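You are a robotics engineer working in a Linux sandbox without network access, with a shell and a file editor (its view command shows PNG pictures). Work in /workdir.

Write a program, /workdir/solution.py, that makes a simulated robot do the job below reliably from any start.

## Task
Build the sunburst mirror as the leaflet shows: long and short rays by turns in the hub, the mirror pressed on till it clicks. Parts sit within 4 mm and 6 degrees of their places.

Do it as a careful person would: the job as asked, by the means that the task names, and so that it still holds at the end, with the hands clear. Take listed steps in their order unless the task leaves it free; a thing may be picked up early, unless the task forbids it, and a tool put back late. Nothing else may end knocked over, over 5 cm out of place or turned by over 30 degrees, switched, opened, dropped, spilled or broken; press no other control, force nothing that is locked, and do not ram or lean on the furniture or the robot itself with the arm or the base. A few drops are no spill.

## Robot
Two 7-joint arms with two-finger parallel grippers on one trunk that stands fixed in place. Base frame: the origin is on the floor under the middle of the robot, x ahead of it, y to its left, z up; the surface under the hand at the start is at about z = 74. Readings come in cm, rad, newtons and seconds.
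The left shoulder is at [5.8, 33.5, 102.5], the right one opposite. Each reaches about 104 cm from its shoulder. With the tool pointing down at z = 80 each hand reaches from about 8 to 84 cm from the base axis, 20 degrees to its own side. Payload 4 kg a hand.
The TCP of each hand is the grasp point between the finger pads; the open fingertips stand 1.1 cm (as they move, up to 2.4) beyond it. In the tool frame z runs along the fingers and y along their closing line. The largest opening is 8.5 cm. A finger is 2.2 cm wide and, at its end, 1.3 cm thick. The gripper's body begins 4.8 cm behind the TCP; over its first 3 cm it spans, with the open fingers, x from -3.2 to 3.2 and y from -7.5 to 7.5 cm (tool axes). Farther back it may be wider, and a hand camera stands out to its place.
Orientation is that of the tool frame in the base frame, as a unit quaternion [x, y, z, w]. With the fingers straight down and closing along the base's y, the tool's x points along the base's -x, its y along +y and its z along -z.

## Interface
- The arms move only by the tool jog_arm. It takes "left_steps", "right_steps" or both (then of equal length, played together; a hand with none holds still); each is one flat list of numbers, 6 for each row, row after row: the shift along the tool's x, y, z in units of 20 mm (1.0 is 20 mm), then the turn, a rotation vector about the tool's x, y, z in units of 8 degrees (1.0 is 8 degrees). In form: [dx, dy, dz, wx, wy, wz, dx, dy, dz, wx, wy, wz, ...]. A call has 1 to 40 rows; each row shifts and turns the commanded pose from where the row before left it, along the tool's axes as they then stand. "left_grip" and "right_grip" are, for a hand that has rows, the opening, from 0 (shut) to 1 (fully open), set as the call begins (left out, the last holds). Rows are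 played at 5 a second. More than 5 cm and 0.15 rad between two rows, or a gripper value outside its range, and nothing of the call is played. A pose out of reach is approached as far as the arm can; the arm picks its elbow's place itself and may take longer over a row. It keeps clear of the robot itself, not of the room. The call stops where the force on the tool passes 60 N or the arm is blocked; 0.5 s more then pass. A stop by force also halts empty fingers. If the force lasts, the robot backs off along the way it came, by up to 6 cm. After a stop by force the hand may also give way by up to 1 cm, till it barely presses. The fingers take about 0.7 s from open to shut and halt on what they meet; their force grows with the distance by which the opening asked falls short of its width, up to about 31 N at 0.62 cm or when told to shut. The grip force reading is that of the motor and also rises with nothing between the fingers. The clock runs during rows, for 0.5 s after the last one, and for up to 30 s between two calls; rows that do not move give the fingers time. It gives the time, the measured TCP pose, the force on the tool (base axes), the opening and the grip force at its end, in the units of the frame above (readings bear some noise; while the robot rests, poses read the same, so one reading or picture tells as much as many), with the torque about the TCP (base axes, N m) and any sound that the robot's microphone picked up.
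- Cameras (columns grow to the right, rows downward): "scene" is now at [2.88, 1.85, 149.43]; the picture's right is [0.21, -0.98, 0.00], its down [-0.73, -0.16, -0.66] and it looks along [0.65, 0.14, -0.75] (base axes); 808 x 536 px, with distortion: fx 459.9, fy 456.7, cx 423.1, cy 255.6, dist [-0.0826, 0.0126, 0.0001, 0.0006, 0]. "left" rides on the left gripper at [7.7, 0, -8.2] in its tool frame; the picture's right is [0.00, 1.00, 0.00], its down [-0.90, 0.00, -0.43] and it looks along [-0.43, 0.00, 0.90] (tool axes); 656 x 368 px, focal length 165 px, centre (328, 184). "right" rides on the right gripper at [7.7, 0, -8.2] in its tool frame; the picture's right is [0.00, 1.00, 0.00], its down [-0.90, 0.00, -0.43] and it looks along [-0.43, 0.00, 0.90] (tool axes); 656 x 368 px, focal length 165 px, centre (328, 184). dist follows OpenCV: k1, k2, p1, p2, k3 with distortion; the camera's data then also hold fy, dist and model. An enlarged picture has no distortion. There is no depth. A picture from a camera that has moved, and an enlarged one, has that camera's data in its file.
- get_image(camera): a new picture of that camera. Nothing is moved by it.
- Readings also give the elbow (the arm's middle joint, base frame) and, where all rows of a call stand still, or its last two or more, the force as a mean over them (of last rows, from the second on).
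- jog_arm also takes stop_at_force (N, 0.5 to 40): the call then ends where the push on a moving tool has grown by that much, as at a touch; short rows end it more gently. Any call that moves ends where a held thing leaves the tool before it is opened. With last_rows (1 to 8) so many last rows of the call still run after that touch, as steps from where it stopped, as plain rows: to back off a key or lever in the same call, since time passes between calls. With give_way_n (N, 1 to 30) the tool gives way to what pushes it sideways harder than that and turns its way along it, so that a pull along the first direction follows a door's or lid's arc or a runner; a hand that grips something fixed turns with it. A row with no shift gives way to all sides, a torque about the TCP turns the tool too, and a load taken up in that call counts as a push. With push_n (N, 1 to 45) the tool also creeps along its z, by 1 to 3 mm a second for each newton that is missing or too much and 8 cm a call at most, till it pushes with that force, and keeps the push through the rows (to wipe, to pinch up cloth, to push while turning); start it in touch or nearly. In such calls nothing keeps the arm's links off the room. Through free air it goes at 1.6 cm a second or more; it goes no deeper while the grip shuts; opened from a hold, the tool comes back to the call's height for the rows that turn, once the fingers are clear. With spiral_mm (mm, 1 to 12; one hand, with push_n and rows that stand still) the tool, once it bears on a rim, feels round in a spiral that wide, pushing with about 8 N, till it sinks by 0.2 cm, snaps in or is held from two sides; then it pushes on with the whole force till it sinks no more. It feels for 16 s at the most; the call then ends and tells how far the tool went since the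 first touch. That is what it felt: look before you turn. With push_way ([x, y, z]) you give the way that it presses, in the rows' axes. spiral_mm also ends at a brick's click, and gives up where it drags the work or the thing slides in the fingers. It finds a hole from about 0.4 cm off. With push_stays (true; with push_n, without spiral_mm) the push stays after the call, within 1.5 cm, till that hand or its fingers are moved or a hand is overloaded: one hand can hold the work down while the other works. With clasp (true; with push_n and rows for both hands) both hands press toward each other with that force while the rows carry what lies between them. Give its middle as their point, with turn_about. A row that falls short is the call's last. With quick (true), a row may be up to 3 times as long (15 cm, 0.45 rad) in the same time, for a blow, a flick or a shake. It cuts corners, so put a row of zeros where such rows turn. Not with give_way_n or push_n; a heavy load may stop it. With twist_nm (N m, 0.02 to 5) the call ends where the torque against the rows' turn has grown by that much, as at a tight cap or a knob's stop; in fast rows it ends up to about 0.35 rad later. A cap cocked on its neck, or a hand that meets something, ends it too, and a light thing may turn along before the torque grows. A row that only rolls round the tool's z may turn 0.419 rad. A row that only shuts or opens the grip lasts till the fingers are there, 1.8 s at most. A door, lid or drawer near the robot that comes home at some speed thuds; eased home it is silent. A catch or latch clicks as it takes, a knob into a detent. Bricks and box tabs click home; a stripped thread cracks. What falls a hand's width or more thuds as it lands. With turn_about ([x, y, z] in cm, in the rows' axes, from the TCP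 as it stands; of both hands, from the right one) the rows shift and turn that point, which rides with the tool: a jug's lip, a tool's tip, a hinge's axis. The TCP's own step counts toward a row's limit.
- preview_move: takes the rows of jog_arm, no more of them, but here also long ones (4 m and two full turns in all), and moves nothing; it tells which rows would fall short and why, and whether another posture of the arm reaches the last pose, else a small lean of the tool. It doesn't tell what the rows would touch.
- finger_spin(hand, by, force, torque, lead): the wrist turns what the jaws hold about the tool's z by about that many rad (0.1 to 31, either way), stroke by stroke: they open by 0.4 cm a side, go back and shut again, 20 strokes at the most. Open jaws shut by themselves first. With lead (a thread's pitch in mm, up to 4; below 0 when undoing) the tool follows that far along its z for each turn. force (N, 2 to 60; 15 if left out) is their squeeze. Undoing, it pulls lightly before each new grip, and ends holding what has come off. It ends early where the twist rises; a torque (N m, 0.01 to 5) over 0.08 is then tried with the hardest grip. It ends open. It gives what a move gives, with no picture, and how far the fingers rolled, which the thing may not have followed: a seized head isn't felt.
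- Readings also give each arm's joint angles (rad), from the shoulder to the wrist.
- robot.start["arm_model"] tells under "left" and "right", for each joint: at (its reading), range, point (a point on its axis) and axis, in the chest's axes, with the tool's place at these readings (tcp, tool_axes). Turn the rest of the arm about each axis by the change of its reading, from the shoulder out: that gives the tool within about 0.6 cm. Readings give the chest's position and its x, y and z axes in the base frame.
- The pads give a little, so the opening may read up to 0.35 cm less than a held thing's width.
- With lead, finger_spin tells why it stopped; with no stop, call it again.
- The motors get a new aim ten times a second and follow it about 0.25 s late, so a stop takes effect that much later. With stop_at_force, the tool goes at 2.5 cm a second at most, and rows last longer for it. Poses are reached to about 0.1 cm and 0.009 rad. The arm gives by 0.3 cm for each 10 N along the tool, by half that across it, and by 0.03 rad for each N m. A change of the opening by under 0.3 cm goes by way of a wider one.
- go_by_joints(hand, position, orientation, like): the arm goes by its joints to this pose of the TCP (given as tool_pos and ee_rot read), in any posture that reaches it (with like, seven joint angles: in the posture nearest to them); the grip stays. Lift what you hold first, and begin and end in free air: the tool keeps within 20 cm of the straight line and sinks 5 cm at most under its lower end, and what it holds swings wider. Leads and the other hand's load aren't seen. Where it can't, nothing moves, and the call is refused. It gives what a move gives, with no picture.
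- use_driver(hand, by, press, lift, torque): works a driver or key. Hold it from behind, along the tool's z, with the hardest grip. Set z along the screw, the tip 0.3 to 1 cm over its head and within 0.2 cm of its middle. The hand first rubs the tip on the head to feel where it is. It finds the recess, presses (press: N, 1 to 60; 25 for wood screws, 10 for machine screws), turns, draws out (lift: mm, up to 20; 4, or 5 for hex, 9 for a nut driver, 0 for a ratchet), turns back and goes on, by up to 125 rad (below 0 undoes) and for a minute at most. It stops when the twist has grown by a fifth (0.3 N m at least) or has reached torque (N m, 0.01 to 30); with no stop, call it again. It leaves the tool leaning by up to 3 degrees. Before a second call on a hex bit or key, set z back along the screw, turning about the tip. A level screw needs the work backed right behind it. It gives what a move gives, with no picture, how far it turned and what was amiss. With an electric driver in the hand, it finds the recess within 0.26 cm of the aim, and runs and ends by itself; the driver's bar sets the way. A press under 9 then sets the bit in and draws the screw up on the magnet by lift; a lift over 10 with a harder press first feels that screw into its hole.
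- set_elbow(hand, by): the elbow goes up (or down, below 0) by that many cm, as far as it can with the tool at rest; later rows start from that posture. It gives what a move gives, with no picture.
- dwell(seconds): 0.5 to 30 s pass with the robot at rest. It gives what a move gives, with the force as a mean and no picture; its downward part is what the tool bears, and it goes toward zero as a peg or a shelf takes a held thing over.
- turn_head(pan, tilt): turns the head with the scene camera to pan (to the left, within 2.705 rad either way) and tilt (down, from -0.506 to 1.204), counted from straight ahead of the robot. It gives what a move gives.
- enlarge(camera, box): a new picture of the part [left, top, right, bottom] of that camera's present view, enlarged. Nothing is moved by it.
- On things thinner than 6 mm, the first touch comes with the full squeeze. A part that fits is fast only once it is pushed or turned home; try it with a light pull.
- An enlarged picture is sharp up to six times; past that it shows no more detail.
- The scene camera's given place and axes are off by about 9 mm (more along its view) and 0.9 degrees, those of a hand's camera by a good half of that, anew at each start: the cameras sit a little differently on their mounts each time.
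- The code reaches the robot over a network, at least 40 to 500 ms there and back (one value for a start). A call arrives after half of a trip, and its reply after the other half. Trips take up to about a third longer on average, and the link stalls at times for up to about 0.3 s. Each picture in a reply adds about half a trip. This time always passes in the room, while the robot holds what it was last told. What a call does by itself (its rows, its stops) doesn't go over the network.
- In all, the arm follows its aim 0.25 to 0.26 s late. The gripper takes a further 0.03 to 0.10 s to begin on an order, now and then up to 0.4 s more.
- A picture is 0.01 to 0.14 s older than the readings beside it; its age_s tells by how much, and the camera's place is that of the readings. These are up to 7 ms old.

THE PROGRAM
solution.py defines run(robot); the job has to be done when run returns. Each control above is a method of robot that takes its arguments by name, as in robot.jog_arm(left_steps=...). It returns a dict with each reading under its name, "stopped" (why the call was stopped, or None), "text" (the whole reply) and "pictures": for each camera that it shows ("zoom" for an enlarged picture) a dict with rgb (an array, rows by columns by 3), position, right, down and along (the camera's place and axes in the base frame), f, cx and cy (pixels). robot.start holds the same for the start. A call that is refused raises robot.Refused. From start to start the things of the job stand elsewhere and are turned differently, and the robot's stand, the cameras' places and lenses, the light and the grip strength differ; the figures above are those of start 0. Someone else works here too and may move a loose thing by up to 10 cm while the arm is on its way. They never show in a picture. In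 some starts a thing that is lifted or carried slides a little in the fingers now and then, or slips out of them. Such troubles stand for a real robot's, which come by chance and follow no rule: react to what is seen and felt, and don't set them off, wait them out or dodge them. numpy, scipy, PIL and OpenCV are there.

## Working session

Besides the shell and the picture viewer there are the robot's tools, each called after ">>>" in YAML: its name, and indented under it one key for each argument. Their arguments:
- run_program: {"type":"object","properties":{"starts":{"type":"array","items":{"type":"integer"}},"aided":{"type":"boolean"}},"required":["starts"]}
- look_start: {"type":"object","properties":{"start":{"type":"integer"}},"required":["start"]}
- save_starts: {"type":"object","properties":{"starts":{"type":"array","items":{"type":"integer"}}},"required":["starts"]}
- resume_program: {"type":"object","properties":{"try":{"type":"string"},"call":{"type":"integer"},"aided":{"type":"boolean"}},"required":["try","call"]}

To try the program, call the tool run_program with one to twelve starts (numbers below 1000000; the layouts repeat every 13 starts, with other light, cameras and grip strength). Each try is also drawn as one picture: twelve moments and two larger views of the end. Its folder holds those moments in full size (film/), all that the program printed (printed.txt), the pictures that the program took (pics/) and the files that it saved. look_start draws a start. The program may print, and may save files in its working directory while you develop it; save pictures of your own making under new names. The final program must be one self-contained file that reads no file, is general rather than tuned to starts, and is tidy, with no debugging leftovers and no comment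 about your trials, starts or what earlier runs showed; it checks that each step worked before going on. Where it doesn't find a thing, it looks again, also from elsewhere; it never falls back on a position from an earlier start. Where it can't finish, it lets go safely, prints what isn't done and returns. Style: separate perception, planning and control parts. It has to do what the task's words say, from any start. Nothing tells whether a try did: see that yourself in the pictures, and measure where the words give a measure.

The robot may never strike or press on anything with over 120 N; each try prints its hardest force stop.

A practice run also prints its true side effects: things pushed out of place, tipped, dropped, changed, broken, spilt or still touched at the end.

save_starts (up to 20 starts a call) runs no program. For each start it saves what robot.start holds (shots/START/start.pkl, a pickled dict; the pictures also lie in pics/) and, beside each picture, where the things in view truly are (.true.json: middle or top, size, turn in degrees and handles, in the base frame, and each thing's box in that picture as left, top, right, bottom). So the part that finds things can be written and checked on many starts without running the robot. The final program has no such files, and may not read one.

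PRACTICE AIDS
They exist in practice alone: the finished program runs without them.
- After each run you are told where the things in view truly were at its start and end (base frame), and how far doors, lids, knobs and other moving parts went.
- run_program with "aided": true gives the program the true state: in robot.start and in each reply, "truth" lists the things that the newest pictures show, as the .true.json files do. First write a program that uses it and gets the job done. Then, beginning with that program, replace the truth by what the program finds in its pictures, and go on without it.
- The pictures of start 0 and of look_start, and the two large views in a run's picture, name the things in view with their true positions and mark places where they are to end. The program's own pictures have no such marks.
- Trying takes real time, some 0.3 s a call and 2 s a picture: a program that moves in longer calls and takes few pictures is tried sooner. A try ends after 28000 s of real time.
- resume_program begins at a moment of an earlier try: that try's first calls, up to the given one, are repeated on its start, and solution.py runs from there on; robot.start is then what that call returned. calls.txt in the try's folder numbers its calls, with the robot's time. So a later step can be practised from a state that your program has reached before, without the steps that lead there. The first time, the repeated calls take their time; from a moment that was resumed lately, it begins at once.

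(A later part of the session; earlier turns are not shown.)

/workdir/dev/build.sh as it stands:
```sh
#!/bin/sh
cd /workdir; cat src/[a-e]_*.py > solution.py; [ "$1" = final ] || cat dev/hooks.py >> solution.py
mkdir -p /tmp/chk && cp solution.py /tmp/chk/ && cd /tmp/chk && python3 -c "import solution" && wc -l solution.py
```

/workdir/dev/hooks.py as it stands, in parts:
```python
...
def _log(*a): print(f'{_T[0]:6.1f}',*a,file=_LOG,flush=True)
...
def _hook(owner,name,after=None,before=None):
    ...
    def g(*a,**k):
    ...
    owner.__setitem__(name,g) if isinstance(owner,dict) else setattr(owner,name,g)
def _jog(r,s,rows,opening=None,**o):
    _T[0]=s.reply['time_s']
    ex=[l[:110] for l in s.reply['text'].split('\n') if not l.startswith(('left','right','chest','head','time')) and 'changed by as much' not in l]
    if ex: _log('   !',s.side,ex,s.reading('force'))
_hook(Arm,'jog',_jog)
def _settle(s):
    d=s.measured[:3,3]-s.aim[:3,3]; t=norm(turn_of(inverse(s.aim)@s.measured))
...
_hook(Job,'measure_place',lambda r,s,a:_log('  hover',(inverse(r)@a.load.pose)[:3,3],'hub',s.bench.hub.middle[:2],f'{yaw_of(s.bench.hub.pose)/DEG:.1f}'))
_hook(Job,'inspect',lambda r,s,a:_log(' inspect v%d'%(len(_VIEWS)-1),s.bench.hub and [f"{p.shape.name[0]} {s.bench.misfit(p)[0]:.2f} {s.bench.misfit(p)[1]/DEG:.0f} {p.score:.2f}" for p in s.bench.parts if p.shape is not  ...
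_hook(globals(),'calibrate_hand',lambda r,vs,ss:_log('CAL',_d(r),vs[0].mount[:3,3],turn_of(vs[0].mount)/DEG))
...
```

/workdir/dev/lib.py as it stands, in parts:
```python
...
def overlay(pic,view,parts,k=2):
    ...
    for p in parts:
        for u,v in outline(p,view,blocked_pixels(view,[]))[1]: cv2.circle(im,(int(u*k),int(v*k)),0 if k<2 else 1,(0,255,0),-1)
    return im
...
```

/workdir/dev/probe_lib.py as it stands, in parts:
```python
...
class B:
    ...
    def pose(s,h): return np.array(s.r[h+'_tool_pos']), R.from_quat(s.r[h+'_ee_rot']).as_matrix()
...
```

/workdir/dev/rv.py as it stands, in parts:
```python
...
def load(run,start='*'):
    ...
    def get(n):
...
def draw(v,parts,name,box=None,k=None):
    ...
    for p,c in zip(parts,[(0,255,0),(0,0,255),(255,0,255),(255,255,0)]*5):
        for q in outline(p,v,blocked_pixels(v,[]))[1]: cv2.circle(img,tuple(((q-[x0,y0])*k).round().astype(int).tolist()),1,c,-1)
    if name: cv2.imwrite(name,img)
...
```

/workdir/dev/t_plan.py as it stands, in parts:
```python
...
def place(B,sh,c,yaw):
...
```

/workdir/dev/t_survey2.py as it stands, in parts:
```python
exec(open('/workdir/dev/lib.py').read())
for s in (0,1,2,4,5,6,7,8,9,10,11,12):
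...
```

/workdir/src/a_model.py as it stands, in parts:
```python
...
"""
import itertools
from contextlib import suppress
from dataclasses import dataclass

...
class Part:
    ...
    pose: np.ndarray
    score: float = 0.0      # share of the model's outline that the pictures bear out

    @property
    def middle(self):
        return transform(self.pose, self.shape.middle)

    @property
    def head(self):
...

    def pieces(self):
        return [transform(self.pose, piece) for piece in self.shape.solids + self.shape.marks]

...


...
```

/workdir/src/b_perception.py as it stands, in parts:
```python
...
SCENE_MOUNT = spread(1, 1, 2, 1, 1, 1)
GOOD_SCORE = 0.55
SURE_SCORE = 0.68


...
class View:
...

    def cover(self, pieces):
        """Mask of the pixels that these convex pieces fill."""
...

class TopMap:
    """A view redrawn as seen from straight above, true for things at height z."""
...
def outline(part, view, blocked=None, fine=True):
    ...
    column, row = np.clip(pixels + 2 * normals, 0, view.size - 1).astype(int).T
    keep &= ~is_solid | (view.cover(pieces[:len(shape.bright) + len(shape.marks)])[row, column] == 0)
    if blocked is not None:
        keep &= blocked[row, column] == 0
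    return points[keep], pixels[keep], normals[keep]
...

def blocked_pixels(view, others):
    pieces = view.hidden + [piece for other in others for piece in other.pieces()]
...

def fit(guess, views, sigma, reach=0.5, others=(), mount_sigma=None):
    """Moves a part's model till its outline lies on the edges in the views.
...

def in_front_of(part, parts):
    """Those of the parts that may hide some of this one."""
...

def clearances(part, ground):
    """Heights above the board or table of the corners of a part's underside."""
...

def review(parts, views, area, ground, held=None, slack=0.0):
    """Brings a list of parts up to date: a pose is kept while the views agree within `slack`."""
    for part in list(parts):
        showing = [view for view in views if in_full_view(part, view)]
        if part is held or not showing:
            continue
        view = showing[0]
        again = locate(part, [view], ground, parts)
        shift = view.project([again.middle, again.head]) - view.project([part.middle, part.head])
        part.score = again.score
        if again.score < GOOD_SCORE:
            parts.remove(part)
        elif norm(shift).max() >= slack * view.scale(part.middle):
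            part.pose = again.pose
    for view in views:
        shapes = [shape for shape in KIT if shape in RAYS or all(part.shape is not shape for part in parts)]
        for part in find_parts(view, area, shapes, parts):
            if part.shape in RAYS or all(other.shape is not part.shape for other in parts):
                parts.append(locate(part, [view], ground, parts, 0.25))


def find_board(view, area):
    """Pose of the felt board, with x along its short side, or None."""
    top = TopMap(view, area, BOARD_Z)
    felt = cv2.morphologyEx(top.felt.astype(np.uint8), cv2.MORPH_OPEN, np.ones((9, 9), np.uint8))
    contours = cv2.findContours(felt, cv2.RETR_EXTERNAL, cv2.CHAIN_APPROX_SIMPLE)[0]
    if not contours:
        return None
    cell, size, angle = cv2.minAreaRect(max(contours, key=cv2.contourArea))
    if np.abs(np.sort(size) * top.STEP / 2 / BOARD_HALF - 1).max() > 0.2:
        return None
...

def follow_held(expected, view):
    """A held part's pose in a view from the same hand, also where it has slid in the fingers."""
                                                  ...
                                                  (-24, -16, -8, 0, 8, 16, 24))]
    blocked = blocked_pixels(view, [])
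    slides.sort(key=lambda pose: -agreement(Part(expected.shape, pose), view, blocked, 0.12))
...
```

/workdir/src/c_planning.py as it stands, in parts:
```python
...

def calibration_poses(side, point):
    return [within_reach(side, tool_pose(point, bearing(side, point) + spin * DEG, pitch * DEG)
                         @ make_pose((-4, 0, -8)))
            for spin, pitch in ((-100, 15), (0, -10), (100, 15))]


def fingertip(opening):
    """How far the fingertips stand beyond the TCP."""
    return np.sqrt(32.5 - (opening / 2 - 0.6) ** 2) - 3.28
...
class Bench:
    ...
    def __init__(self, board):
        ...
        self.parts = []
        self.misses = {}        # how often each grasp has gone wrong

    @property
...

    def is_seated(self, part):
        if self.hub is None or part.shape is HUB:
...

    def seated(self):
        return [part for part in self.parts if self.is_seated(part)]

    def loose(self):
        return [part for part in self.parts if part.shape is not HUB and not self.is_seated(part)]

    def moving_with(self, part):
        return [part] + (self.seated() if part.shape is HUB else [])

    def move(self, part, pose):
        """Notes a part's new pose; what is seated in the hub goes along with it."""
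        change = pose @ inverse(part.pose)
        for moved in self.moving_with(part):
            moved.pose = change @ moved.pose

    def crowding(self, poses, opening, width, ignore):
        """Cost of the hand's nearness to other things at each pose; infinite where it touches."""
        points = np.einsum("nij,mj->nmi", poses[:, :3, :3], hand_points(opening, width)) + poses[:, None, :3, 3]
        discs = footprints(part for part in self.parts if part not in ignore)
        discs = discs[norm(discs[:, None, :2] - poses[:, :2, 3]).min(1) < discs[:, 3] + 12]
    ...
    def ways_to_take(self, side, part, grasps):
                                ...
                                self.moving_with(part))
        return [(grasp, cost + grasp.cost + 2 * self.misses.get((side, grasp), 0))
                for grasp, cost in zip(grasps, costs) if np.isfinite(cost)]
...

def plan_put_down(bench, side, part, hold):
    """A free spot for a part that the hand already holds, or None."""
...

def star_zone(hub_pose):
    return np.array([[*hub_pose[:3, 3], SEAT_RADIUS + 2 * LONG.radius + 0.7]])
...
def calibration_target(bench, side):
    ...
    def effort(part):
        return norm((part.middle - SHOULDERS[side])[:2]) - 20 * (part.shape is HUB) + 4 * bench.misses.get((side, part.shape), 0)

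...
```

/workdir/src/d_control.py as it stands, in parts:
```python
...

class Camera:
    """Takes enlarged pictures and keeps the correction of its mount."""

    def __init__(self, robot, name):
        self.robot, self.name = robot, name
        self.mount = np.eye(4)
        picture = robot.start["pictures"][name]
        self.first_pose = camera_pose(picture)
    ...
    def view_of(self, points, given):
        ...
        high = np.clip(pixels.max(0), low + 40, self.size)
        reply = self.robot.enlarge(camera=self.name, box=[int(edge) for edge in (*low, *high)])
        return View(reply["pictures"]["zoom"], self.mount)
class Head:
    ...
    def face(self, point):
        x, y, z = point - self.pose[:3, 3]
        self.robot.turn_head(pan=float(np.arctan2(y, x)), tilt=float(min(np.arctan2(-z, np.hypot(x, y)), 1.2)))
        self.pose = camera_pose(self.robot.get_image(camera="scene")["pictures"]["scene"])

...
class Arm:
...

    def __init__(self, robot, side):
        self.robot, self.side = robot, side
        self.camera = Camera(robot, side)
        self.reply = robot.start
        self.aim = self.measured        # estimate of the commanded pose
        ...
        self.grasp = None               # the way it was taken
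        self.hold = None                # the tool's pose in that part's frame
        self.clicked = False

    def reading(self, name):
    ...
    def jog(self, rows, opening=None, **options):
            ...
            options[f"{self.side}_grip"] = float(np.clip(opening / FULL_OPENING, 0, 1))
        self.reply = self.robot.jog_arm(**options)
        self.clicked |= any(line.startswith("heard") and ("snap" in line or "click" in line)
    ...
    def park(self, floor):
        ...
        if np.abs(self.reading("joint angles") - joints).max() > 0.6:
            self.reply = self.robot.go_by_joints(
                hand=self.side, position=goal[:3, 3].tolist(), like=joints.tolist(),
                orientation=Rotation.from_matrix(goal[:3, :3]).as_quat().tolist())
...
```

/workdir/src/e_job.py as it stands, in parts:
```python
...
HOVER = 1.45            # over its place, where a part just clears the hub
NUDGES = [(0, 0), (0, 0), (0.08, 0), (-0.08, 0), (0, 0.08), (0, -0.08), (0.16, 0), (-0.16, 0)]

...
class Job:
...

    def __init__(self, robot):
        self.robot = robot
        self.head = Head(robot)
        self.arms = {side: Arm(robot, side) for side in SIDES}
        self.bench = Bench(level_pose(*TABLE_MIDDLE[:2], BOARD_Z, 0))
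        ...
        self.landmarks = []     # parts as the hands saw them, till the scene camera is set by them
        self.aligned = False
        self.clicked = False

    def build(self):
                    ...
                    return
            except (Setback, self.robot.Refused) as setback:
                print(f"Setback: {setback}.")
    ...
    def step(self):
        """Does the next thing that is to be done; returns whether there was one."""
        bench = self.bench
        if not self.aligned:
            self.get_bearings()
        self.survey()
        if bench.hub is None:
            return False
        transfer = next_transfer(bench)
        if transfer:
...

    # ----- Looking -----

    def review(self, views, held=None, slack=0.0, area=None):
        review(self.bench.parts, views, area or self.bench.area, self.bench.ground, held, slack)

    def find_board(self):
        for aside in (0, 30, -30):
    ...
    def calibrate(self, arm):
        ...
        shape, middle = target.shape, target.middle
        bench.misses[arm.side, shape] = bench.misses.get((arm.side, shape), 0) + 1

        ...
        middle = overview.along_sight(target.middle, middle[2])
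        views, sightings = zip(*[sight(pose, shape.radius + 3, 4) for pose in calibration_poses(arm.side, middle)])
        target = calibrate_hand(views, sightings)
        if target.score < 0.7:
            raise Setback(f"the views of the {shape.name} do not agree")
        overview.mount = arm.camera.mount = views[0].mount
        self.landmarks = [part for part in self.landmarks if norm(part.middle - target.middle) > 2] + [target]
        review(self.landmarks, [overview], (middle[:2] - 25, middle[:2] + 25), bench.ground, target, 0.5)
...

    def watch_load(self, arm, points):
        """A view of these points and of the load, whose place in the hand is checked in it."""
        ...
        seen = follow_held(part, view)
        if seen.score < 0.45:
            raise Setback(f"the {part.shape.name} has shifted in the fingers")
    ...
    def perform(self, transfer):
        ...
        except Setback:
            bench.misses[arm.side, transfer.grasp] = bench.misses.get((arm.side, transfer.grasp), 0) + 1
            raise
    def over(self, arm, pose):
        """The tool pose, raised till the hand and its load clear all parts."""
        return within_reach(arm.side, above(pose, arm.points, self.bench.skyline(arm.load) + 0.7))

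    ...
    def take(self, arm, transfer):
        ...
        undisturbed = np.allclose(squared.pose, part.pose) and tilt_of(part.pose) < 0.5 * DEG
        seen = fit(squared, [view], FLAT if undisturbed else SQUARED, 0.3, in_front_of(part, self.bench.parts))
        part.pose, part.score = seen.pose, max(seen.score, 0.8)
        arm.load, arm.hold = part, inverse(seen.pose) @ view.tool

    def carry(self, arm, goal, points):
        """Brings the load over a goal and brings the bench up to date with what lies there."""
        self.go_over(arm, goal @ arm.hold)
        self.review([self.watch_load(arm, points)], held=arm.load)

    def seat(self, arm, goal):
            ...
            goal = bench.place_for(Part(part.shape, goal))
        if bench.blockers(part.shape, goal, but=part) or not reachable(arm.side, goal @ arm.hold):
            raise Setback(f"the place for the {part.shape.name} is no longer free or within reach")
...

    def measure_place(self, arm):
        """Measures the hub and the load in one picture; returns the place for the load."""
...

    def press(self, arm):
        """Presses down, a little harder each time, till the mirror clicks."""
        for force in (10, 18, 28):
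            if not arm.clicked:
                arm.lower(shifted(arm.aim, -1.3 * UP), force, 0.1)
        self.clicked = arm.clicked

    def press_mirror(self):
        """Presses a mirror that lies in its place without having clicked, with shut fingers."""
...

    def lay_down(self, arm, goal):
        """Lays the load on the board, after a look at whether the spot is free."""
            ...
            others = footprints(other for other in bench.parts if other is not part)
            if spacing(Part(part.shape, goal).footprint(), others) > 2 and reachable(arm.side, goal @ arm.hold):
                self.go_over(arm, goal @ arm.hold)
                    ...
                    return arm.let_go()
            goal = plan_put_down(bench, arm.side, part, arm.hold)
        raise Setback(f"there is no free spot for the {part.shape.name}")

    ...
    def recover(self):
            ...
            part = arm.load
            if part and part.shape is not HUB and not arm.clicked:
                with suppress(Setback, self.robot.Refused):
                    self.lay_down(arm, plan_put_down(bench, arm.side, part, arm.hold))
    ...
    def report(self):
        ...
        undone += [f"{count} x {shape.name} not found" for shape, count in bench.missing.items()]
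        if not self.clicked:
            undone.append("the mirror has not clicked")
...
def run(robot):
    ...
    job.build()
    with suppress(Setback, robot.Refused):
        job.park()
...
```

```bash
cd /workdir && python3 - <<'EOF'
def sub(s,old,new,n=1):
    assert s.count(old)>=1,old
    assert n==0 or s.count(old)==n,(old,s.count(old))
    return s.replace(old,new)
def between(s,start,end,new):
    i=s.index(start); j=s.index(end,i); return s[:i]+new+s[j:]

a=open('src/a_model.py').read()
a=sub(a,'''    score: float = 0.0      # share of the model's outline that the pictures bear out
''','''    score: float = 0.0      # share of the model's outline that the pictures bear out
    seated: bool = False    # whether it was felt to go into its place
''')
a=sub(a,'''    def pieces(self):''','''    @property
    def ends(self):
        return transform(self.pose, self.shape.middle + np.outer((-1, 1), (self.shape.radius, 0, 0)))

    def pieces(self):''')
open('src/a_model.py','w').write(a)

b=open('src/b_perception.py').read()
b=between(b,'    def cover(self, pieces):','class TopMap','''    def paint(self, pieces, values):
        """An image in which each convex piece is filled with its value, the highest on top."""
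        image = np.zeros(self.size[::-1], np.float32)
        for value, piece in sorted(zip(values, pieces), key=lambda pair: pair[0]):
            hull = cv2.convexHull(self.project(piece).astype(np.float32))
            cv2.fillConvexPoly(image, np.round((hull - 0.5) * 16).astype(np.int32), float(value), shift=4)
        return image

    def cover(self, pieces):
        return self.paint(pieces, [1] * len(pieces)) > 0

    def blocked_heights(self, others=()):
        """For each pixel, the height up to which the hand or these parts hide an edge there."""
        pieces = [piece for other in others for piece in other.pieces()]
        heights = [piece[:, 2].max() - 0.25 for piece in pieces] + [1000] * len(self.hidden)
        return cv2.dilate(self.paint(pieces + self.hidden, heights), np.ones((3, 3), np.uint8))


''')
b=sub(b,'''    keep &= ~is_solid | (view.cover(pieces[:len(shape.bright) + len(shape.marks)])[row, column] == 0)
    if blocked is not None:
        keep &= blocked[row, column] == 0''','''    keep &= ~is_solid | ~view.cover(pieces[:len(shape.bright) + len(shape.marks)])[row, column]
    if blocked is not None:
        keep &= points[:, 2] > blocked[row, column]''')
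b=between(b,'def blocked_pixels','def fit(','')
b=sub(b,'blocked_pixels(view, others)','view.blocked_heights(others)')
b=sub(b,'blocked_pixels(view, [])','view.blocked_heights()')
b=between(b,'def in_front_of','def clearances','''def neighbours(part, parts):
    """Those of the parts that may hide some of this one."""
    return [other for other in parts if other is not part
            and norm(other.middle - part.middle) < other.shape.radius + part.shape.radius + 3]


''')
b=b.replace('in_front_of(','neighbours(')
b=between(b,'def review(','def find_board','''def review(parts, views, area, ground, held=None, slack=0.0):
    """Brings a list of parts up to date: a pose is kept while the views agree within `slack`."""
    for part in list(parts):
        view = next((view for view in views if in_full_view(part, view)), None)
        if part is held or view is None:
            continue

        def shift_to(other):
            return norm(view.project(other.ends) - view.project(part.ends)).max() / view.scale(part.middle)

        if part.seated:
            again = fit(part, [view], FLAT, 0.5, neighbours(part, parts))
            part.seated = again.score > POOR_SCORE and shift_to(again) < 1
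        if not part.seated:
            again = locate(part, [view], ground, parts)
        part.score = again.score
        if again.score < GOOD_SCORE and not part.seated:
            parts.remove(part)
        elif shift_to(again) >= slack:
            part.pose = again.pose
    for view in views:
        def wanted(shape):
            return shape in RAYS or all(part.shape is not shape for part in parts)

        for part in find_parts(view, area, list(filter(wanted, KIT)), parts):
            if wanted(part.shape):
                parts.append(locate(part, [view], ground, parts, 0.25))


''')
b=sub(b,'GOOD_SCORE = 0.55\nSURE_SCORE = 0.68\n','POOR_SCORE, GOOD_SCORE, SURE_SCORE = 0.45, 0.55, 0.68\n')
open('src/b_perception.py','w').write(b)

c=open('src/c_planning.py').read()
c=between(c,'def calibration_poses','def fingertip','''def calibration_poses(side, point):
    """Turns and shifts of the hand that together show every error of its camera's mount."""
    return [within_reach(side, tool_pose(point, bearing(side, point) + spin * DEG, pitch * DEG)
                         @ make_pose((-5, aside, -8)))
            for spin, pitch, aside in ((-100, 15, 0), (0, -5, 8), (0, -5, -8), (100, 15, 0))]


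''')
c=sub(c,'''        self.misses = {}        # how often each grasp has gone wrong
''','''        self.placed = Counter()     # how many of each kind have been seated
        self.misses = Counter()     # how often each way of doing something has gone wrong
''')
c=sub(c,'self.misses.get((side, grasp), 0)','self.misses[side, grasp]')
c=sub(c,'bench.misses.get((side, part.shape), 0)','bench.misses[side, part.shape]')
c=between(c,'    def is_seated(self, part):','    def moving_with','''    def seated(self):
        return [part for part in self.parts if part.seated]

    def loose(self):
        return [part for part in self.parts if part.shape is not HUB and not part.seated]

    def note_seated(self, part):
        part.seated = True
        self.placed[part.shape] = sum(other.seated for other in self.of_kind(part.shape))

    def recount(self):
        """Knows seated parts again that were lost from sight or have moved with the hub."""
        for shape, count in self.placed.items() if self.hub else ():
            parts = sorted(self.of_kind(shape), key=lambda part: (not part.seated, self.misfit(part)))
            for part in parts[:count]:
                distance, angle = self.misfit(part)
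                part.seated = part.seated or distance < 0.8 and angle < 10 * DEG

''')
c=between(c,'def plan_put_down','def star_zone','''def pitch_of(pose):
    return np.arcsin(pose[2, 0])


def can_seat(bench, side, part, grasp, pose):
    """Whether the hand can bring its load to this tool pose without touching anything else."""
    crowding = bench.crowding(pose[None], grasp.opening, grasp.width, [part])[0]
    return (reachable(side, pose) and np.isfinite(crowding)
            and PITCHES[0] - 5 * DEG < pitch_of(pose) < PITCHES[-1] + 8 * DEG)


def level_hold(hold):
    """A hold as near to this one as lets the hand put its load down: not pitched too steeply."""
    pitch = pitch_of(hold)
    return hold @ make_pose(turn=(0, np.clip(pitch, PITCHES[0], PITCHES[-1]) - pitch, 0))


def plan_put_down(bench, side, part, hold):
    """A free spot for a part that the hand already holds, or None."""
    spots, costs = free_spots(bench, part)
    costs = costs + strain(side, spots @ level_hold(hold))
    return spots[costs.argmin()] if np.isfinite(costs).any() else None


''')
open('src/c_planning.py','w').write(c)
a=open('src/a_model.py').read()
a=sub(a,'import itertools\n','import itertools\nfrom collections import Counter\n')
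open('src/a_model.py','w').write(a)

d=open('src/d_control.py').read()
d=sub(d,'''class Camera:''','''class Link:
    """Passes calls on to the robot and listens in every reply for the mirror's click."""

    def __init__(self, robot):
        self.robot = robot
        self.start = robot.start
        self.clicked = False

    def call(self, name, **arguments):
        try:
            reply = getattr(self.robot, name)(**arguments)
        except self.robot.Refused as refusal:
            raise Setback(f"{name} was refused ({refusal})") from refusal
        self.clicked |= any(line.startswith("heard") and ("snap" in line or "click" in line)
                            for line in reply["text"].splitlines())
        return reply


class Camera:''')
d=sub(d,'''    def __init__(self, robot, name):
        self.robot, self.name = robot, name''','''    def __init__(self, link, name):
        self.link, self.name = link, name''')
d=sub(d,'picture = robot.start','picture = link.start')
d=sub(d,'self.robot.enlarge(camera','self.link.call("enlarge", camera')
d=sub(d,'''    def __init__(self, robot):
        self.robot = robot
        self.camera = Camera(robot, "scene")''','''    def __init__(self, link):
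        self.link = link
        self.camera = Camera(link, "scene")''')
d=sub(d,'''        self.robot.turn_head(pan=float(np.arctan2(y, x)), tilt=float(min(np.arctan2(-z, np.hypot(x, y)), 1.2)))
        self.pose = camera_pose(self.robot.get_image(camera="scene")["pictures"]["scene"])''','''        pan, tilt = np.arctan2(y, x), min(np.arctan2(-z, np.hypot(x, y)), 1.2)
        self.link.call("turn_head", pan=float(pan), tilt=float(tilt))
        self.pose = camera_pose(self.link.call("get_image", camera="scene")["pictures"]["scene"])''')
d=sub(d,'''    def __init__(self, robot, side):
        self.robot, self.side = robot, side
        self.camera = Camera(robot, side)
        self.reply = robot.start''','''    def __init__(self, link, side):
        self.link, self.side = link, side
        self.camera = Camera(link, side)
        self.reply = link.start''')
d=sub(d,'''that part's frame
        self.clicked = False
''','''that part's frame
''')
d=between(d,'        self.reply = self.robot.jog_arm(**options)','    def follow','        self.reply = self.link.call("jog_arm", **options)\n\n')
d=sub(d,'''self.robot.go_by_joints(
                hand''','''self.link.call(
                "go_by_joints", hand''')
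open('src/d_control.py','w').write(d)

e=open('src/e_job.py').read()
e=e.replace('in_front_of(','neighbours(')
e=sub(e,'''        self.robot = robot
        self.head = Head(robot)
        self.arms = {side: Arm(robot, side) for side in SIDES}''','''        self.link = Link(robot)
        self.head = Head(self.link)
        self.arms = {side: Arm(self.link, side) for side in SIDES}''')
e=sub(e,'''        self.aligned = False
        self.clicked = False
''','''        self.aligned = False
''')
e=sub(e,'except (Setback, self.robot.Refused) as setback','except Setback as setback')
e=e.replace('suppress(Setback, self.robot.Refused)','suppress(Setback)').replace('suppress(Setback, robot.Refused)','suppress(Setback)')
e=between(e,'''        if bench.hub is None:
            return False
        transfer''','    # ----- Looking','''        transfer = next_transfer(bench) if bench.hub and not self.link.clicked else None
        if transfer:
            self.perform(transfer)
        return transfer is not None

''')
e=sub(e,'''self.bench.ground, held, slack)
''','''self.bench.ground, held, slack)
        self.bench.recount()
''')
e=sub(e,"bench.misses[arm.side, shape] = bench.misses.get((arm.side, shape), 0) + 1","bench.misses[arm.side, shape] += 1")
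e=sub(e,"bench.misses[arm.side, transfer.grasp] = bench.misses.get((arm.side, transfer.grasp), 0) + 1","bench.misses[arm.side, transfer.grasp] += 1")
e=between(e,"        views, sightings = zip(","        if target.score < 0.7",'''        close = [sight(pose, shape.radius + 3, 4) for pose in calibration_poses(arm.side, middle)]
        target = calibrate_hand(*zip(*close, (overview, target)))
''')
e=sub(e,"        overview.mount = arm.camera.mount = views[0].mount\n","        arm.camera.mount = overview.mount\n")
e=sub(e,'''        bench = self.bench
        low, high = bench.area
''','''        bench = self.bench
        self.find_board()
        low, high = bench.area
''')
e=sub(e,'''    def watch_load(self, arm, points):''','''    def watch_load(self, arm, points=NOWHERE[:, :3]):''')
e=sub(e,"if seen.score < 0.45:","if seen.score < POOR_SCORE:")
e=sub(e,'''        arm.load, arm.hold = part, inverse(seen.pose) @ view.tool
''','''        arm.load, arm.hold = part, inverse(seen.pose) @ view.tool
        self.link.clicked = False
''')
e=sub(e,"self.bench.skyline(arm.load) + 0.7","self.bench.skyline(arm.load) + 1",2)
e=sub(e,'''        self.go_over(arm, goal @ arm.hold)
        self.review([self.watch_load''','''        self.go_over(arm, goal @ level_hold(arm.hold))
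        self.review([self.watch_load''')
e=between(e,"        if bench.blockers(part.shape, goal, but=part) or not reachable","    def measure_place",'''        self.go_over(arm, self.seating_pose(arm, goal, (0, 0, HOVER)))
        for nudge in NUDGES:
            goal = self.line_up(arm, goal)
            arm.move(self.seating_pose(arm, goal, (*nudge, HOVER)))
            arm.lower(self.seating_pose(arm, goal, (*nudge, -0.1)), 3.0, 0.1)
            self.watch_load(arm)
            home = (part.ends - Part(part.shape, goal).ends)[:, 2].max() < HOME[part.shape]
            if self.press(arm) if home and part.shape is MIRROR else home:
                break
            arm.rise(0.5)
        else:
            raise Setback(f"the {part.shape.name} does not go in")
        part.pose = goal
        bench.note_seated(part)
        arm.let_go()
        self.inspect(arm)

    def seating_pose(self, arm, goal, offset):
        """The tool pose that holds the load at an offset from its place, if the hand can get there."""
        bench, part = self.bench, arm.load
        if bench.blockers(part.shape, goal, but=part):
            raise Setback(f"the place for the {part.shape.name} is no longer free")
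        if not can_seat(bench, arm.side, part, arm.grasp, goal @ arm.hold):
            raise Setback(f"the {part.shape.name} cannot be seated as it lies in the fingers")
        return goal @ make_pose(offset) @ arm.hold

    def line_up(self, arm, goal):
        """Holds the load just over its place, as measured; returns that place."""
        part = arm.load
        for _ in range(3):
            arm.move(self.seating_pose(arm, goal, (0, 0, HOVER)), stride=0.7)
            goal = self.measure_place(arm)
            if norm(part.ends - Part(part.shape, goal).ends - HOVER * UP).max() < 0.4:
                break
        return goal

''')
e=between(e,"    def press(self, arm):","    def lay_down",'''    def press(self, arm):
        """Presses the mirror down, a little harder each time; returns whether it has clicked."""
        for force in (10, 18, 28):
            if not self.link.clicked:
                arm.lower(shifted(arm.aim, -1.3 * UP), force, 0.1)
        return self.link.clicked

''')
e=between(e,"            if spacing(Part(part.shape, goal).footprint(), others) > 2","            goal = plan_put_down(bench, arm.side, part, arm.hold)\n        raise",'''            pose = above(shifted(goal @ level_hold(arm.hold), -3 * UP), arm.points, BOARD_Z)
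            if spacing(Part(part.shape, goal).footprint(), others) > 2 and reachable(arm.side, pose):
                self.go_over(arm, pose)
                if arm.lower(shifted(pose, -0.15 * UP)) < 0.8:
                    part.pose = goal
                    return arm.let_go()
''')
e=sub(e,"part.shape is not HUB and not arm.clicked","part.shape is not HUB and not self.link.clicked")
e=sub(e,"if not self.clicked:","if not self.link.clicked:")
e=sub(e,"NUDGES = [(0, 0), (0, 0), ","HOME = {LONG: 0.55, SHORT: 0.55, MIRROR: 0.42}      # a part that stops higher has met a rim\nNUDGES = [(0, 0), (0, 0), ")
open('src/e_job.py','w').write(e)

h=open('dev/hooks.py').read()
h=h.replace("def _jog(r,s,rows,opening=None,**o):\n    _T[0]=s.reply['time_s']\n    ex=[l[:110] for l in s.reply['text'].split('\\n') if not l.startswith(('left','right','chest','head','time')) and 'changed by as much' not in l]\n    if ex: _log('   !',s.side,ex,s.reading('force'))\n_hook(Arm,'jog',_jog)",
"""def _call(r,s,name,**o):
    _T[0]=r.get('time_s',_T[0])
    ex=[l[:130] for l in r['text'].split('\\n') if (name=='jog_arm' or l.startswith('heard')) and not l.startswith(('left','right','chest','head','time')) and 'changed by as much' not in l]
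    side='left' if 'left_steps' in o else 'right'
    if ex or name=='jog_arm' and norm(r[side+'_force'])>5 and 'stop_at_force' not in o or name=='go_by_joints': _log('   !',name,side,ex,r.get(side+'_force'))
_hook(Link,'call',_call)""")
h=h.replace("_hook(Job,'inspect'","""def _wl(r,s,a,*p):
    if not p and s.bench.hub: E=inverse(s.bench.place_for(a.load))@a.load.pose; _log('  bottom',E[:3,3],turn_of(E)/DEG)
_hook(Job,'watch_load',_wl)
_hook(Job,'inspect'""")
h=h.replace('f"{p.shape.name[0]} {s.bench','f"{p.shape.name[0].upper() if p.seated else p.shape.name[0]} {s.bench')
open('dev/hooks.py','w').write(h)
for f in ('dev/rv.py','dev/lib.py'):
    t=open(f).read().replace('blocked_pixels(v,[])','v.blocked_heights()').replace('blocked_pixels(view,[])','view.blocked_heights()'); open(f,'w').write(t)
EOF
dev/build.sh; cat > /tmp/a.py <<'EOF'
import sys; sys.path.insert(0,'/workdir/dev')
from rv import *
V=load(13,0)
hub=at(HUB,66.35,11.9,27.5)
R=[Part(LONG if k%2==0 else SHORT,seat_pose(hub.pose,k)) for k in range(8)]
B=Bench(level_pose(69.5,14.5,BOARD_Z,0))
for n in (53,104,105,101):
    v=V(n); g=R[4]
    a=fit(g,[v],FLAT,0.3,[hub]); b=fit(g,[v],LYING,0.5,[hub])
    print(n,d(a),'|',d(b), '|',d(fit(hub,[v],FLAT,0.5,R if n>60 else R[::2])))
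print(d(locate(R[4],[V(105),V(104)],B.ground,R+[hub],0.4)))
ims=[]
for n in (97,99,84,76):
    v=V(n); hold=min(GRASPS[SHORT],key=lambda g:norm(g.approach[:3,3]-[4.25 if n!=84 else 4.85,0,2.85])+g.cost*.01+(not g.seats)).hold
    p=follow_held(Part(SHORT,v.tool@inverse(hold),0.9),v); print(n,d(p))
    c=v.project(p.middle); r=4.5*v.scale(p.middle)
    ims.append(cv2.resize(draw(v,[p],None,(c[0]-r*.7,c[1]-r*1.3,c[0]+r*.7,c[1]+r*.7),3),(350,500),interpolation=cv2.INTER_AREA))
cv2.imwrite('/tmp/o.png',np.hstack(ims))
EOF
python3 /tmp/a.py
```

```text
1839 solution.py
53 long  [59.75  8.3  75.5 ] [-151.4    0.     0. ] 0.74 | long  [59.74  8.26 75.54] [-150.9    2.3    6.5] 0.89 | hub [66.44 11.91 75.8 ] [27.4  0.   0. ] 0.87
104 long  [59.7   8.32 75.5 ] [-151.3    0.     0. ] 0.77 | long  [59.68  8.25 75.45] [-150.5    3.     5.4] 0.93 | hub [66.42 11.94 75.8 ] [27.3  0.   0. ] 0.83
105 long  [59.65  8.37 75.5 ] [-151.7    0.    -0. ] 0.83 | long  [59.65  8.38 75.52] [-151.6    1.    -0.5] 0.85 | hub [66.29 11.96 75.8 ] [27.5  0.   0. ] 0.89
101 long  [59.73  8.29 75.5 ] [-151.2    0.     0. ] 0.76 | long  [59.74  8.26 75.52] [-151.     1.5    5.8] 0.87 | hub [66.44 11.91 75.8 ] [27.1  0.  -0. ] 0.81
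long  [59.65  8.37 75.5 ] [-151.7    0.    -0. ] 0.83
97 short [58.46 -5.18 75.47] [60.4  0.  -0.1] 0.90
99 short [71.89 10.03 76.88] [-18.2  -0.2  -0.1] 0.68
84 short [60.92 13.83 78.66] [162.4  -5.2   0.1] 0.73
76 short [64.8   6.28 78.73] [-107.6    0.    -0.4] 0.68
```

View /tmp/o.png

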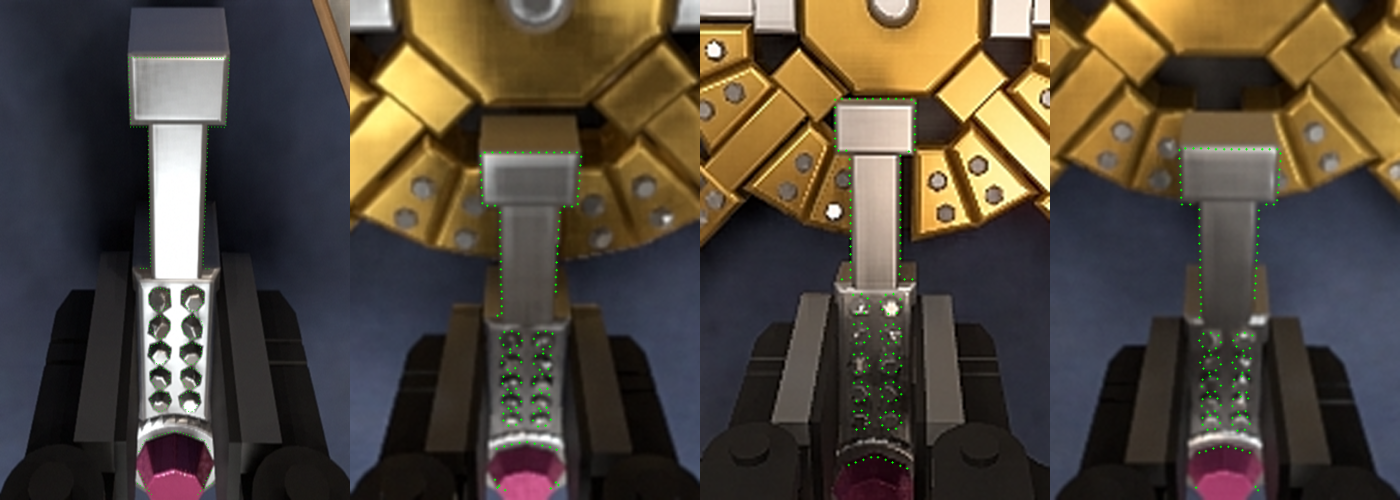

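>>> run_program:
  starts: [1,3,4,6]

```text
start 1: the program ran to its end; ended at 677 s after 328 calls; force stops 0; side effects: none; picture: runs/014_start1/film.png
truly, at the start (base frame, cm): sunburst hub middle [65.7, 16.1, 75.9], turned 149.0 degrees; long ray middle [50.0, 27.7, 75.0], turned -76.0 degrees; short ray middle [53.0, -1.5, 75.0], turned 99.0 degrees; long ray middle [60.0, 35.7, 75.8], turned 100.0 degrees; short ray middle [61.3, -8.3, 75.8], turned 146.0 degrees; long ray middle [73.0, 34.2, 75.8], turned 92.0 degrees; short ray middle [74.0, -11.9, 75.8], turned 92.0 degrees; long ray middle [79.5, 21.3, 75.8], turned -87.0 degrees; short ray middle [78.4, -0.3, 75.8], turned 1.0 degrees; round mirror middle [59.8, -16.9, 75.6], turned 110.0 degrees; sunburst mirror project board middle [69.5, 9.5, 74.4], turned -90.0 degrees
truly, at the end (base frame, cm): sunburst hub middle [65.7, 16.1, 75.9], turned 149.0 degrees; long ray middle [59.2, 19.9, 75.8], turned 149.0 degrees; short ray middle [60.0, 14.6, 75.8], turned -166.0 degrees; long ray middle [69.5, 22.6, 75.8], turned 60.0 degrees; short ray middle [67.1, 10.4, 75.8], turned -75.0 degrees; long ray middle [61.9, 9.6, 75.8], turned -121.0 degrees; short ray middle [64.3, 21.7, 75.8], turned 104.0 degrees; long ray middle [72.2, 12.2, 75.8], turned -30.0 degrees; short ray middle [71.4, 17.6, 75.8], turned 15.0 degrees; round mirror middle [65.7, 16.1, 77.1], turned 108.0 degrees
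Done: the mirror has clicked and all parts sit within 1.3 mm and 1.0 degrees of their places.

start 3: the program ran to its end; ended at 985 s after 465 calls; force stops 0; side effects: none; picture: runs/014_start3/film.png
truly, at the start (base frame, cm): sunburst hub middle [61.6, 6.9, 75.9], turned -129.0 degrees; long ray middle [53.3, 28.8, 75.6], turned -113.0 degrees; short ray middle [54.0, -10.4, 75.7], turned -141.0 degrees; long ray middle [65.7, 36.5, 75.8], turned 76.0 degrees; short ray middle [57.2, -19.7, 75.8], turned 57.0 degrees; long ray middle [70.3, 21.5, 75.8], turned 152.0 degrees; short ray middle [73.9, -11.1, 75.8], turned 107.0 degrees; long ray middle [80.0, 29.1, 75.8], turned 88.0 degrees; short ray middle [79.9, -7.5, 75.8], turned 75.0 degrees; round mirror middle [66.7, -21.7, 75.6], turned 120.0 degrees
truly, at the end (base frame, cm): sunburst hub middle [65.5, 7.0, 75.9], turned -129.0 degrees; long ray middle [73.1, 7.8, 75.8], turned 6.0 degrees; short ray middle [61.0, 10.7, 75.8], turned 141.0 degrees; long ray middle [58.0, 6.3, 75.8], turned -174.0 degrees; short ray middle [61.8, 2.5, 75.8], turned -129.0 degrees; long ray middle [64.8, 14.6, 75.8], turned 96.0 degrees; short ray middle [70.1, 3.4, 75.8], turned -39.0 degrees; long ray middle [66.3, -0.4, 75.8], turned -84.0 degrees; short ray middle [69.3, 11.5, 75.8], turned 50.0 degrees; round mirror middle [65.5, 7.0, 77.1], turned 112.0 degrees
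Setback: the long ray cannot be seated as it lies in the fingers.
Setback: the short ray does not go in.
Done: the mirror has clicked and all parts sit within 1.7 mm and 1.7 degrees of their places.

start 4: the program ran to its end; ended at 874 s after 446 calls; force stops 0; side effects: none; picture: runs/014_start4/film.png
truly, at the start (base frame, cm): sunburst hub middle [63.4, 9.4, 75.9], turned -176.0 degrees; long ray middle [57.0, 41.6, 75.8], turned 103.0 degrees; short ray middle [54.0, -7.1, 75.8], turned 89.0 degrees; long ray middle [59.8, 29.0, 75.8], turned -46.0 degrees; short ray middle [61.3, -0.8, 75.8], turned 152.0 degrees; long ray middle [68.9, 40.0, 75.8], turned -19.0 degrees; short ray middle [72.1, -9.0, 75.8], turned -87.0 degrees; long ray middle [75.4, 24.1, 75.8], turned -169.0 degrees; short ray middle [79.8, -10.5, 75.8], turned -17.0 degrees; round mirror middle [59.9, -14.3, 75.6], turned -88.0 degrees; sunburst mirror project board middle [68.2, 10.0, 74.4], turned -89.0 degrees
truly, at the end (base frame, cm): sunburst hub middle [63.4, 9.4, 75.9], turned -176.0 degrees; long ray middle [55.9, 8.9, 75.8], turned -176.0 degrees; short ray middle [67.2, 13.8, 75.8], turned 48.0 degrees; long ray middle [62.9, 16.9, 75.8], turned 94.0 degrees; short ray middle [58.9, 13.2, 75.8], turned 139.0 degrees; long ray middle [71.0, 9.8, 75.8], turned 4.0 degrees; short ray middle [59.5, 4.9, 75.8], turned -132.0 degrees; long ray middle [63.9, 1.7, 75.8], turned -87.0 degrees; short ray middle [67.8, 5.5, 75.8], turned -41.0 degrees; round mirror middle [63.4, 9.4, 77.1], turned -100.0 degrees
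Setback: the short ray cannot be seated as it lies in the fingers.
Done: the mirror has clicked and all parts sit within 1.2 mm and 0.6 degrees of their places.

start 6: the program ran to its end; ended at 848 s after 440 calls; force stops 0; side effects: none; picture: runs/014_start6/film.png
truly, at the start (base frame, cm): sunburst hub middle [64.8, 11.3, 75.9], turned -180.0 degrees; long ray middle [55.0, 40.3, 75.8], turned -54.0 degrees; short ray middle [56.7, -9.2, 75.8], turned -133.0 degrees; long ray middle [61.3, 21.4, 75.8], turned 17.0 degrees; short ray middle [68.0, -5.5, 75.8], turned -4.0 degrees; long ray middle [74.1, 33.9, 75.8], turned -35.0 degrees; short ray middle [73.2, -17.5, 75.8], turned 63.0 degrees; long ray middle [80.3, 21.9, 75.8], turned -158.0 degrees; short ray middle [80.0, -9.6, 75.8], turned -92.0 degrees; round mirror middle [62.9, -22.6, 75.6], turned -145.0 degrees; sunburst mirror project board middle [69.5, 9.5, 74.4], turned -90.0 degrees
truly, at the end (base frame, cm): sunburst hub middle [64.7, 11.4, 75.9], turned -180.0 degrees; long ray middle [59.4, 5.9, 75.8], turned -133.0 degrees; short ray middle [64.7, 17.3, 75.8], turned 90.0 degrees; long ray middle [70.0, 16.7, 75.8], turned 45.0 degrees; short ray middle [64.6, 5.5, 75.8], turned -90.0 degrees; long ray middle [70.1, 6.1, 75.8], turned -45.0 degrees; short ray middle [58.8, 11.4, 75.8], turned -180.0 degrees; long ray middle [59.3, 16.8, 75.8], turned 135.0 degrees; short ray middle [70.5, 11.5, 75.8], turned 0.0 degrees; round mirror middle [64.7, 11.4, 77.1], turned -169.0 degrees
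Setback: the long ray cannot be seated as it lies in the fingers.
Setback: the short ray slipped out of the right hand.
Setback: the short ray cannot be seated as it lies in the fingers.
Done: the mirror has clicked and all parts sit within 1.3 mm and 1.4 degrees of their places.
```

```bash
cd /workdir && ls runs/014_start3 runs/014_start3/film | head -40; tail -5 runs/014_start3/printed.txt | cut -c1-200; head -c 600 runs/014_start3/calls.txt; echo; grep -h -E 'CAL|SCENE' runs/014_*/log.txt | cut -c1-140; for s in 3 4 6; do echo == $s; grep -B7 -A3 SETBACK runs/014_start$s/log.txt | grep -v -e drift -e 'then same' | sed -E 's/ +/ /g' | cut -c1-190; done
```

```text
runs/014_start3:
calls.txt
film
film.png
log.txt
pics
printed.txt
solution.py
views.pkl

runs/014_start3/film:
00_0s.png
01_39s.png
02_67s.png
03_124s.png
04_173s.png
05_243s.png
06_306s.png
07_427s.png
08_591s.png
09_774s.png
10_862s.png
11_985s.png
Setback: the long ray cannot be seated as it lies in the fingers.
Setback: the short ray does not go in.
Done: the mirror has clicked and all parts sit within 1.7 mm and 1.7 degrees of their places.
1 8.1 s go_by_joints
2 15.5 s jog_arm
3 17.2 s turn_head
4 17.7 s get_image
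5 18.4 s enlarge
6 19.3 s enlarge
7 20.0 s enlarge
8 26.9 s jog_arm
9 28.2 s jog_arm
10 32.0 s jog_arm
11 32.5 s enlarge
12 38.4 s jog_arm
13 38.8 s enlarge
14 45.3 s jog_arm
15 45.8 s enlarge
16 50.2 s jog_arm
17 50.7 s enlarge
18 57.1 s jog_arm
19 57.5 s enlarge
20 67.0 s jog_arm
21 67.4 s enlarge
22 68.1 s enlarge
23 76.8 s jog_arm
24 78.2 s jog_arm
25 82.6 s jog_arm
26 83.0 s enlarge
27 89.1 s jog_arm
28 89.6 s enlarge
29 97.0 s jog_arm
30 97.5 s enlarge
31 101.8 s jog_arm
32 102.3 s enlarge
33 109.4 s jog_arm
34 1
  55.4 CAL hub [65.74 16.1  75.8 ] [15. -0.  0.] 0.84 [0.31 0.07 0.16] [-0.39  0.1  -0.68]
 107.0 CAL hub [65.66 16.11 75.8 ] [15.  0. -0.] 0.85 [-0.06 -0.15 -0.47] [-0.34 -0.49  0.22]
 120.6 SCENE 9 5 (array([0.05, 0.22, 0.33]), array([ 0.1 , -0.13,  1.29]))
  57.1 CAL hub [61.6   6.79 75.8 ] [ 6. -0.  0.] 0.92 [ 0.15 -0.18 -0.57] [-0.78 -0.26 -0.38]
 109.4 CAL hub [61.67  6.87 75.8 ] [ 6.  0. -0.] 0.92 [-0.39  0.59 -0.42] [-0.21  0.06 -0.03]
 123.5 SCENE 10 3 (array([0.14, 0.07, 0.21]), array([-0.3 ,  0.15, -1.05]))
  53.6 CAL hub [63.44  9.43 75.8 ] [ 4. -0. -0.] 0.93 [ 0.07 -0.03  0.94] [ 0.19  0.24 -0.04]
 101.6 CAL hub [63.37  9.39 75.8 ] [ 4.  0. -0.] 0.91 [-0.46  0.25  1.21] [-0.15 -0.2   0.39]
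 112.4 SCENE 10 5 (array([-0.22, -0.16, -1.04]), array([-0.13, -0.57, -0.68]))
  52.0 CAL hub [64.72 11.3  75.8 ] [ 0.  0. -0.] 0.88 [-0.08  0.22 -0.42] [-0.17  0.19 -0.12]
 100.2 CAL hub [64.74 11.24 75.8 ] [ 0.  0. -0.] 0.87 [-0.22 -0.28  0.99] [-0.5  -0.21  0.44]
 113.7 SCENE 10 5 (array([ 0.36, -0.33, -0.34]), array([-0.16, -0.12, -0.58]))
== 3
 224.2 bottom [0.05 0.05 0.01] [ 0.09 0.02 -0.3 ]
 236.7 inspect v32 ['L 0.08 0 0.75']
 241.6 PLAN v35 left long [65.69 36.39 75.5 ] [76. 0. 0.] 0.87 -> seat [57.99 6.22 75.5 ] -174 cost 0.0 grasp [6.2 0. 2.67] x[-1. 0. 0.] roll 0.00
 265.3 lower 0.00 () 
 268.3 took v37 1.4 long [65.75 36.41 75.5 ] [76. -0. 0.] 0.86 off [-0.06 0. 0.2 ]
 273.7 held v38 0.84 [-0.07 -0.01 0. ] [ 0. -0. 0.01]
 273.7 SETBACK <run_path>.Setback: the long ray cannot be seated as it lies in the fingers
 278.8 held v39 0.91 [-0. 0. -0.] [ 0. 0. -0.02]
 286.8 lower 0.23 () stop
--
 602.5 held v88 0.78 [0.01 0. 0. ] [-0. 0. -0.02]
 602.5 bottom [ 0.24 -0.01 0.57] [ 0.02 0.02 -0.03]
 606.4 held v89 0.79 [-0.01 0. 0. ] [-0. 0. 0.]
 606.4 hover [-0.03 -0. 1.6 ] hub [65.51 6.99] 5.8
 611.4 lower 1.19 (3.0, 0.1) stop
 611.4 held v90 0.80 [ 0. -0. 0.] [-0. 0. -0.05]
 611.4 bottom [-0.15 -0.03 1.14] [ 0.03 0.07 -0.06]
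 613.8 SETBACK <run_path>.Setback: the short ray does not go in
 617.2 held v91 0.71 [ 0.01 -0. 0. ] [0. 0. 0.16]
 627.3 lower 0.00 () 
 637.9 PLAN v94 left short [70.5 20.38 75.5 ] [90. 0. 0.] 0.97 -> seat [60.93 10.72 75.5 ] 141 cost 0.0 grasp [4.55 0. 2.67] x[-1. 0. 0.] roll 0.00
== 4
 444.6 held v66 0.71 [-0. 0.01 0. ] [ 0. -0. -0.09]
 444.6 hover [-0.09 -0.01 1.39] hub [63.43 9.45] 3.7
 450.6 lower 0.98 (3.0, 0.1) stop
 450.6 held v67 0.67 [0. 0. 0.] [ 0. -0. 0.01]
 450.6 bottom [-0.08 0.03 0.94] [ 0.05 0.17 -0.09]
 456.3 held v68 0.79 SLID [-0.11 -0.01 0.16] [-0.02 -0.2 -0.05]
 456.3 hover [-0.15 0.03 1.61] hub [63.45 9.44] 3.7
 456.3 SETBACK <run_path>.Setback: the short ray cannot be seated as it lies in the fingers
 464.7 held v69 0.75 [ 0.04 -0. -0. ] [-0. 0. 0.23]
 471.4 lower 0.26 () stop
 479.6 PLAN v72 left short [54.9 17.65 75.5 ] [-88. 0. 0.] 0.90 -> seat [67.34 13.87 75.5 ] 49 cost 0.2 grasp [4.25 0. 2.85] x[-0.98 0. -0.21] roll 0.00
== 6
 183.2 PLAN v29 left long [61.25 21.55 75.5 ] [17. -0. 0.] 0.89 -> seat [59.35 16.68 75.5 ] 135 cost 0.0 grasp [6.2 0. 2.67] x[-1. 0. 0.] roll 0.00
 205.1 lower -0.31 () 
 207.6 took v31 1.39 long [61.26 21.53 75.5 ] [17. -0. 0.] 0.86 off [0.04 0.01 0.21]
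 212.6 held v32 0.89 [-0.01 0. 0. ] [ 0. -0. -0.15]
 212.6 SETBACK <run_path>.Setback: the long ray cannot be seated as it lies in the fingers
 217.9 held v33 0.83 [ 0. -0.02 0. ] [ 0. -0. 0.13]
 224.6 lower 0.00 () 
 234.9 PLAN v36 left long [74.1 34.02 75.5 ] [-35. 0. 0.] 0.93 -> seat [70.11 5.96 75.5 ] -45 cost 0.2 grasp [5.9 0. 2.85] x[-0.98 0. -0.21] roll 0.00
--
 533.3 inspect v82 ['L 0.11 0 0.95', 'S 0.09 0 0.90', 'S 0.04 0 0.86', 'L 0.15 2 0.94', 'L 0.06 0 0.85', 'L 0.05 0 0.94']
 537.5 PLAN v85 right short [ 73.16 -17.53 75.5 ] [62. 0. 0.] 0.99 -> seat [58.72 11.4 75.5 ] 180 cost 0.9 grasp [4.55 0. 2.67] x[-1. 0. 0.] roll 0.00
 556.0 lower 0.00 () 
 558.5 took v87 1.43 short [ 73.16 -17.59 75.5 ] [63. 0. -0.] 0.89 off [ 0.06 -0.03 0. ]
 562.3 ! jog_arm right ['stopped in row 13 (right hand): the held thing left the tool; the commanded pose is now the measured one'] [-1.1, 0.7, -0.3]
 562.3 SETBACK <run_path>.Setback: the short ray slipped out of the right hand
 567.1 review [88, 89] -short [ 73.16 -17.59 75.5 ] [63. 0. -0.] 0.00; +short [67.89 -6.45 75.5 ] [111. -0. 0.] 0.97
 567.1 PLAN v90 left short [67.89 -6.45 75.5 ] [111. -0. 0.] 0.97 -> seat [58.72 11.4 75.5 ] 180 cost 0.8 grasp [ 4.85 -0. 2.85] x[-0.98 0. 0.21] roll 0.00
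 586.6 lower -0.15 () 
 589.3 took v92 1.41 short [68. -6.29 75.5 ] [111. -0. -0.] 0.80 off [0.36 0.02 0.14]
 593.5 held v93 0.66 [-0.02 0. 0. ] [ 0. -0. -0.27]
 593.5 SETBACK <run_path>.Setback: the short ray cannot be seated as it lies in the fingers
 598.4 held v94 0.70 [ 0.01 -0.01 0. ] [ 0. -0. 0.1]
 606.2 lower 0.06 () stop
```

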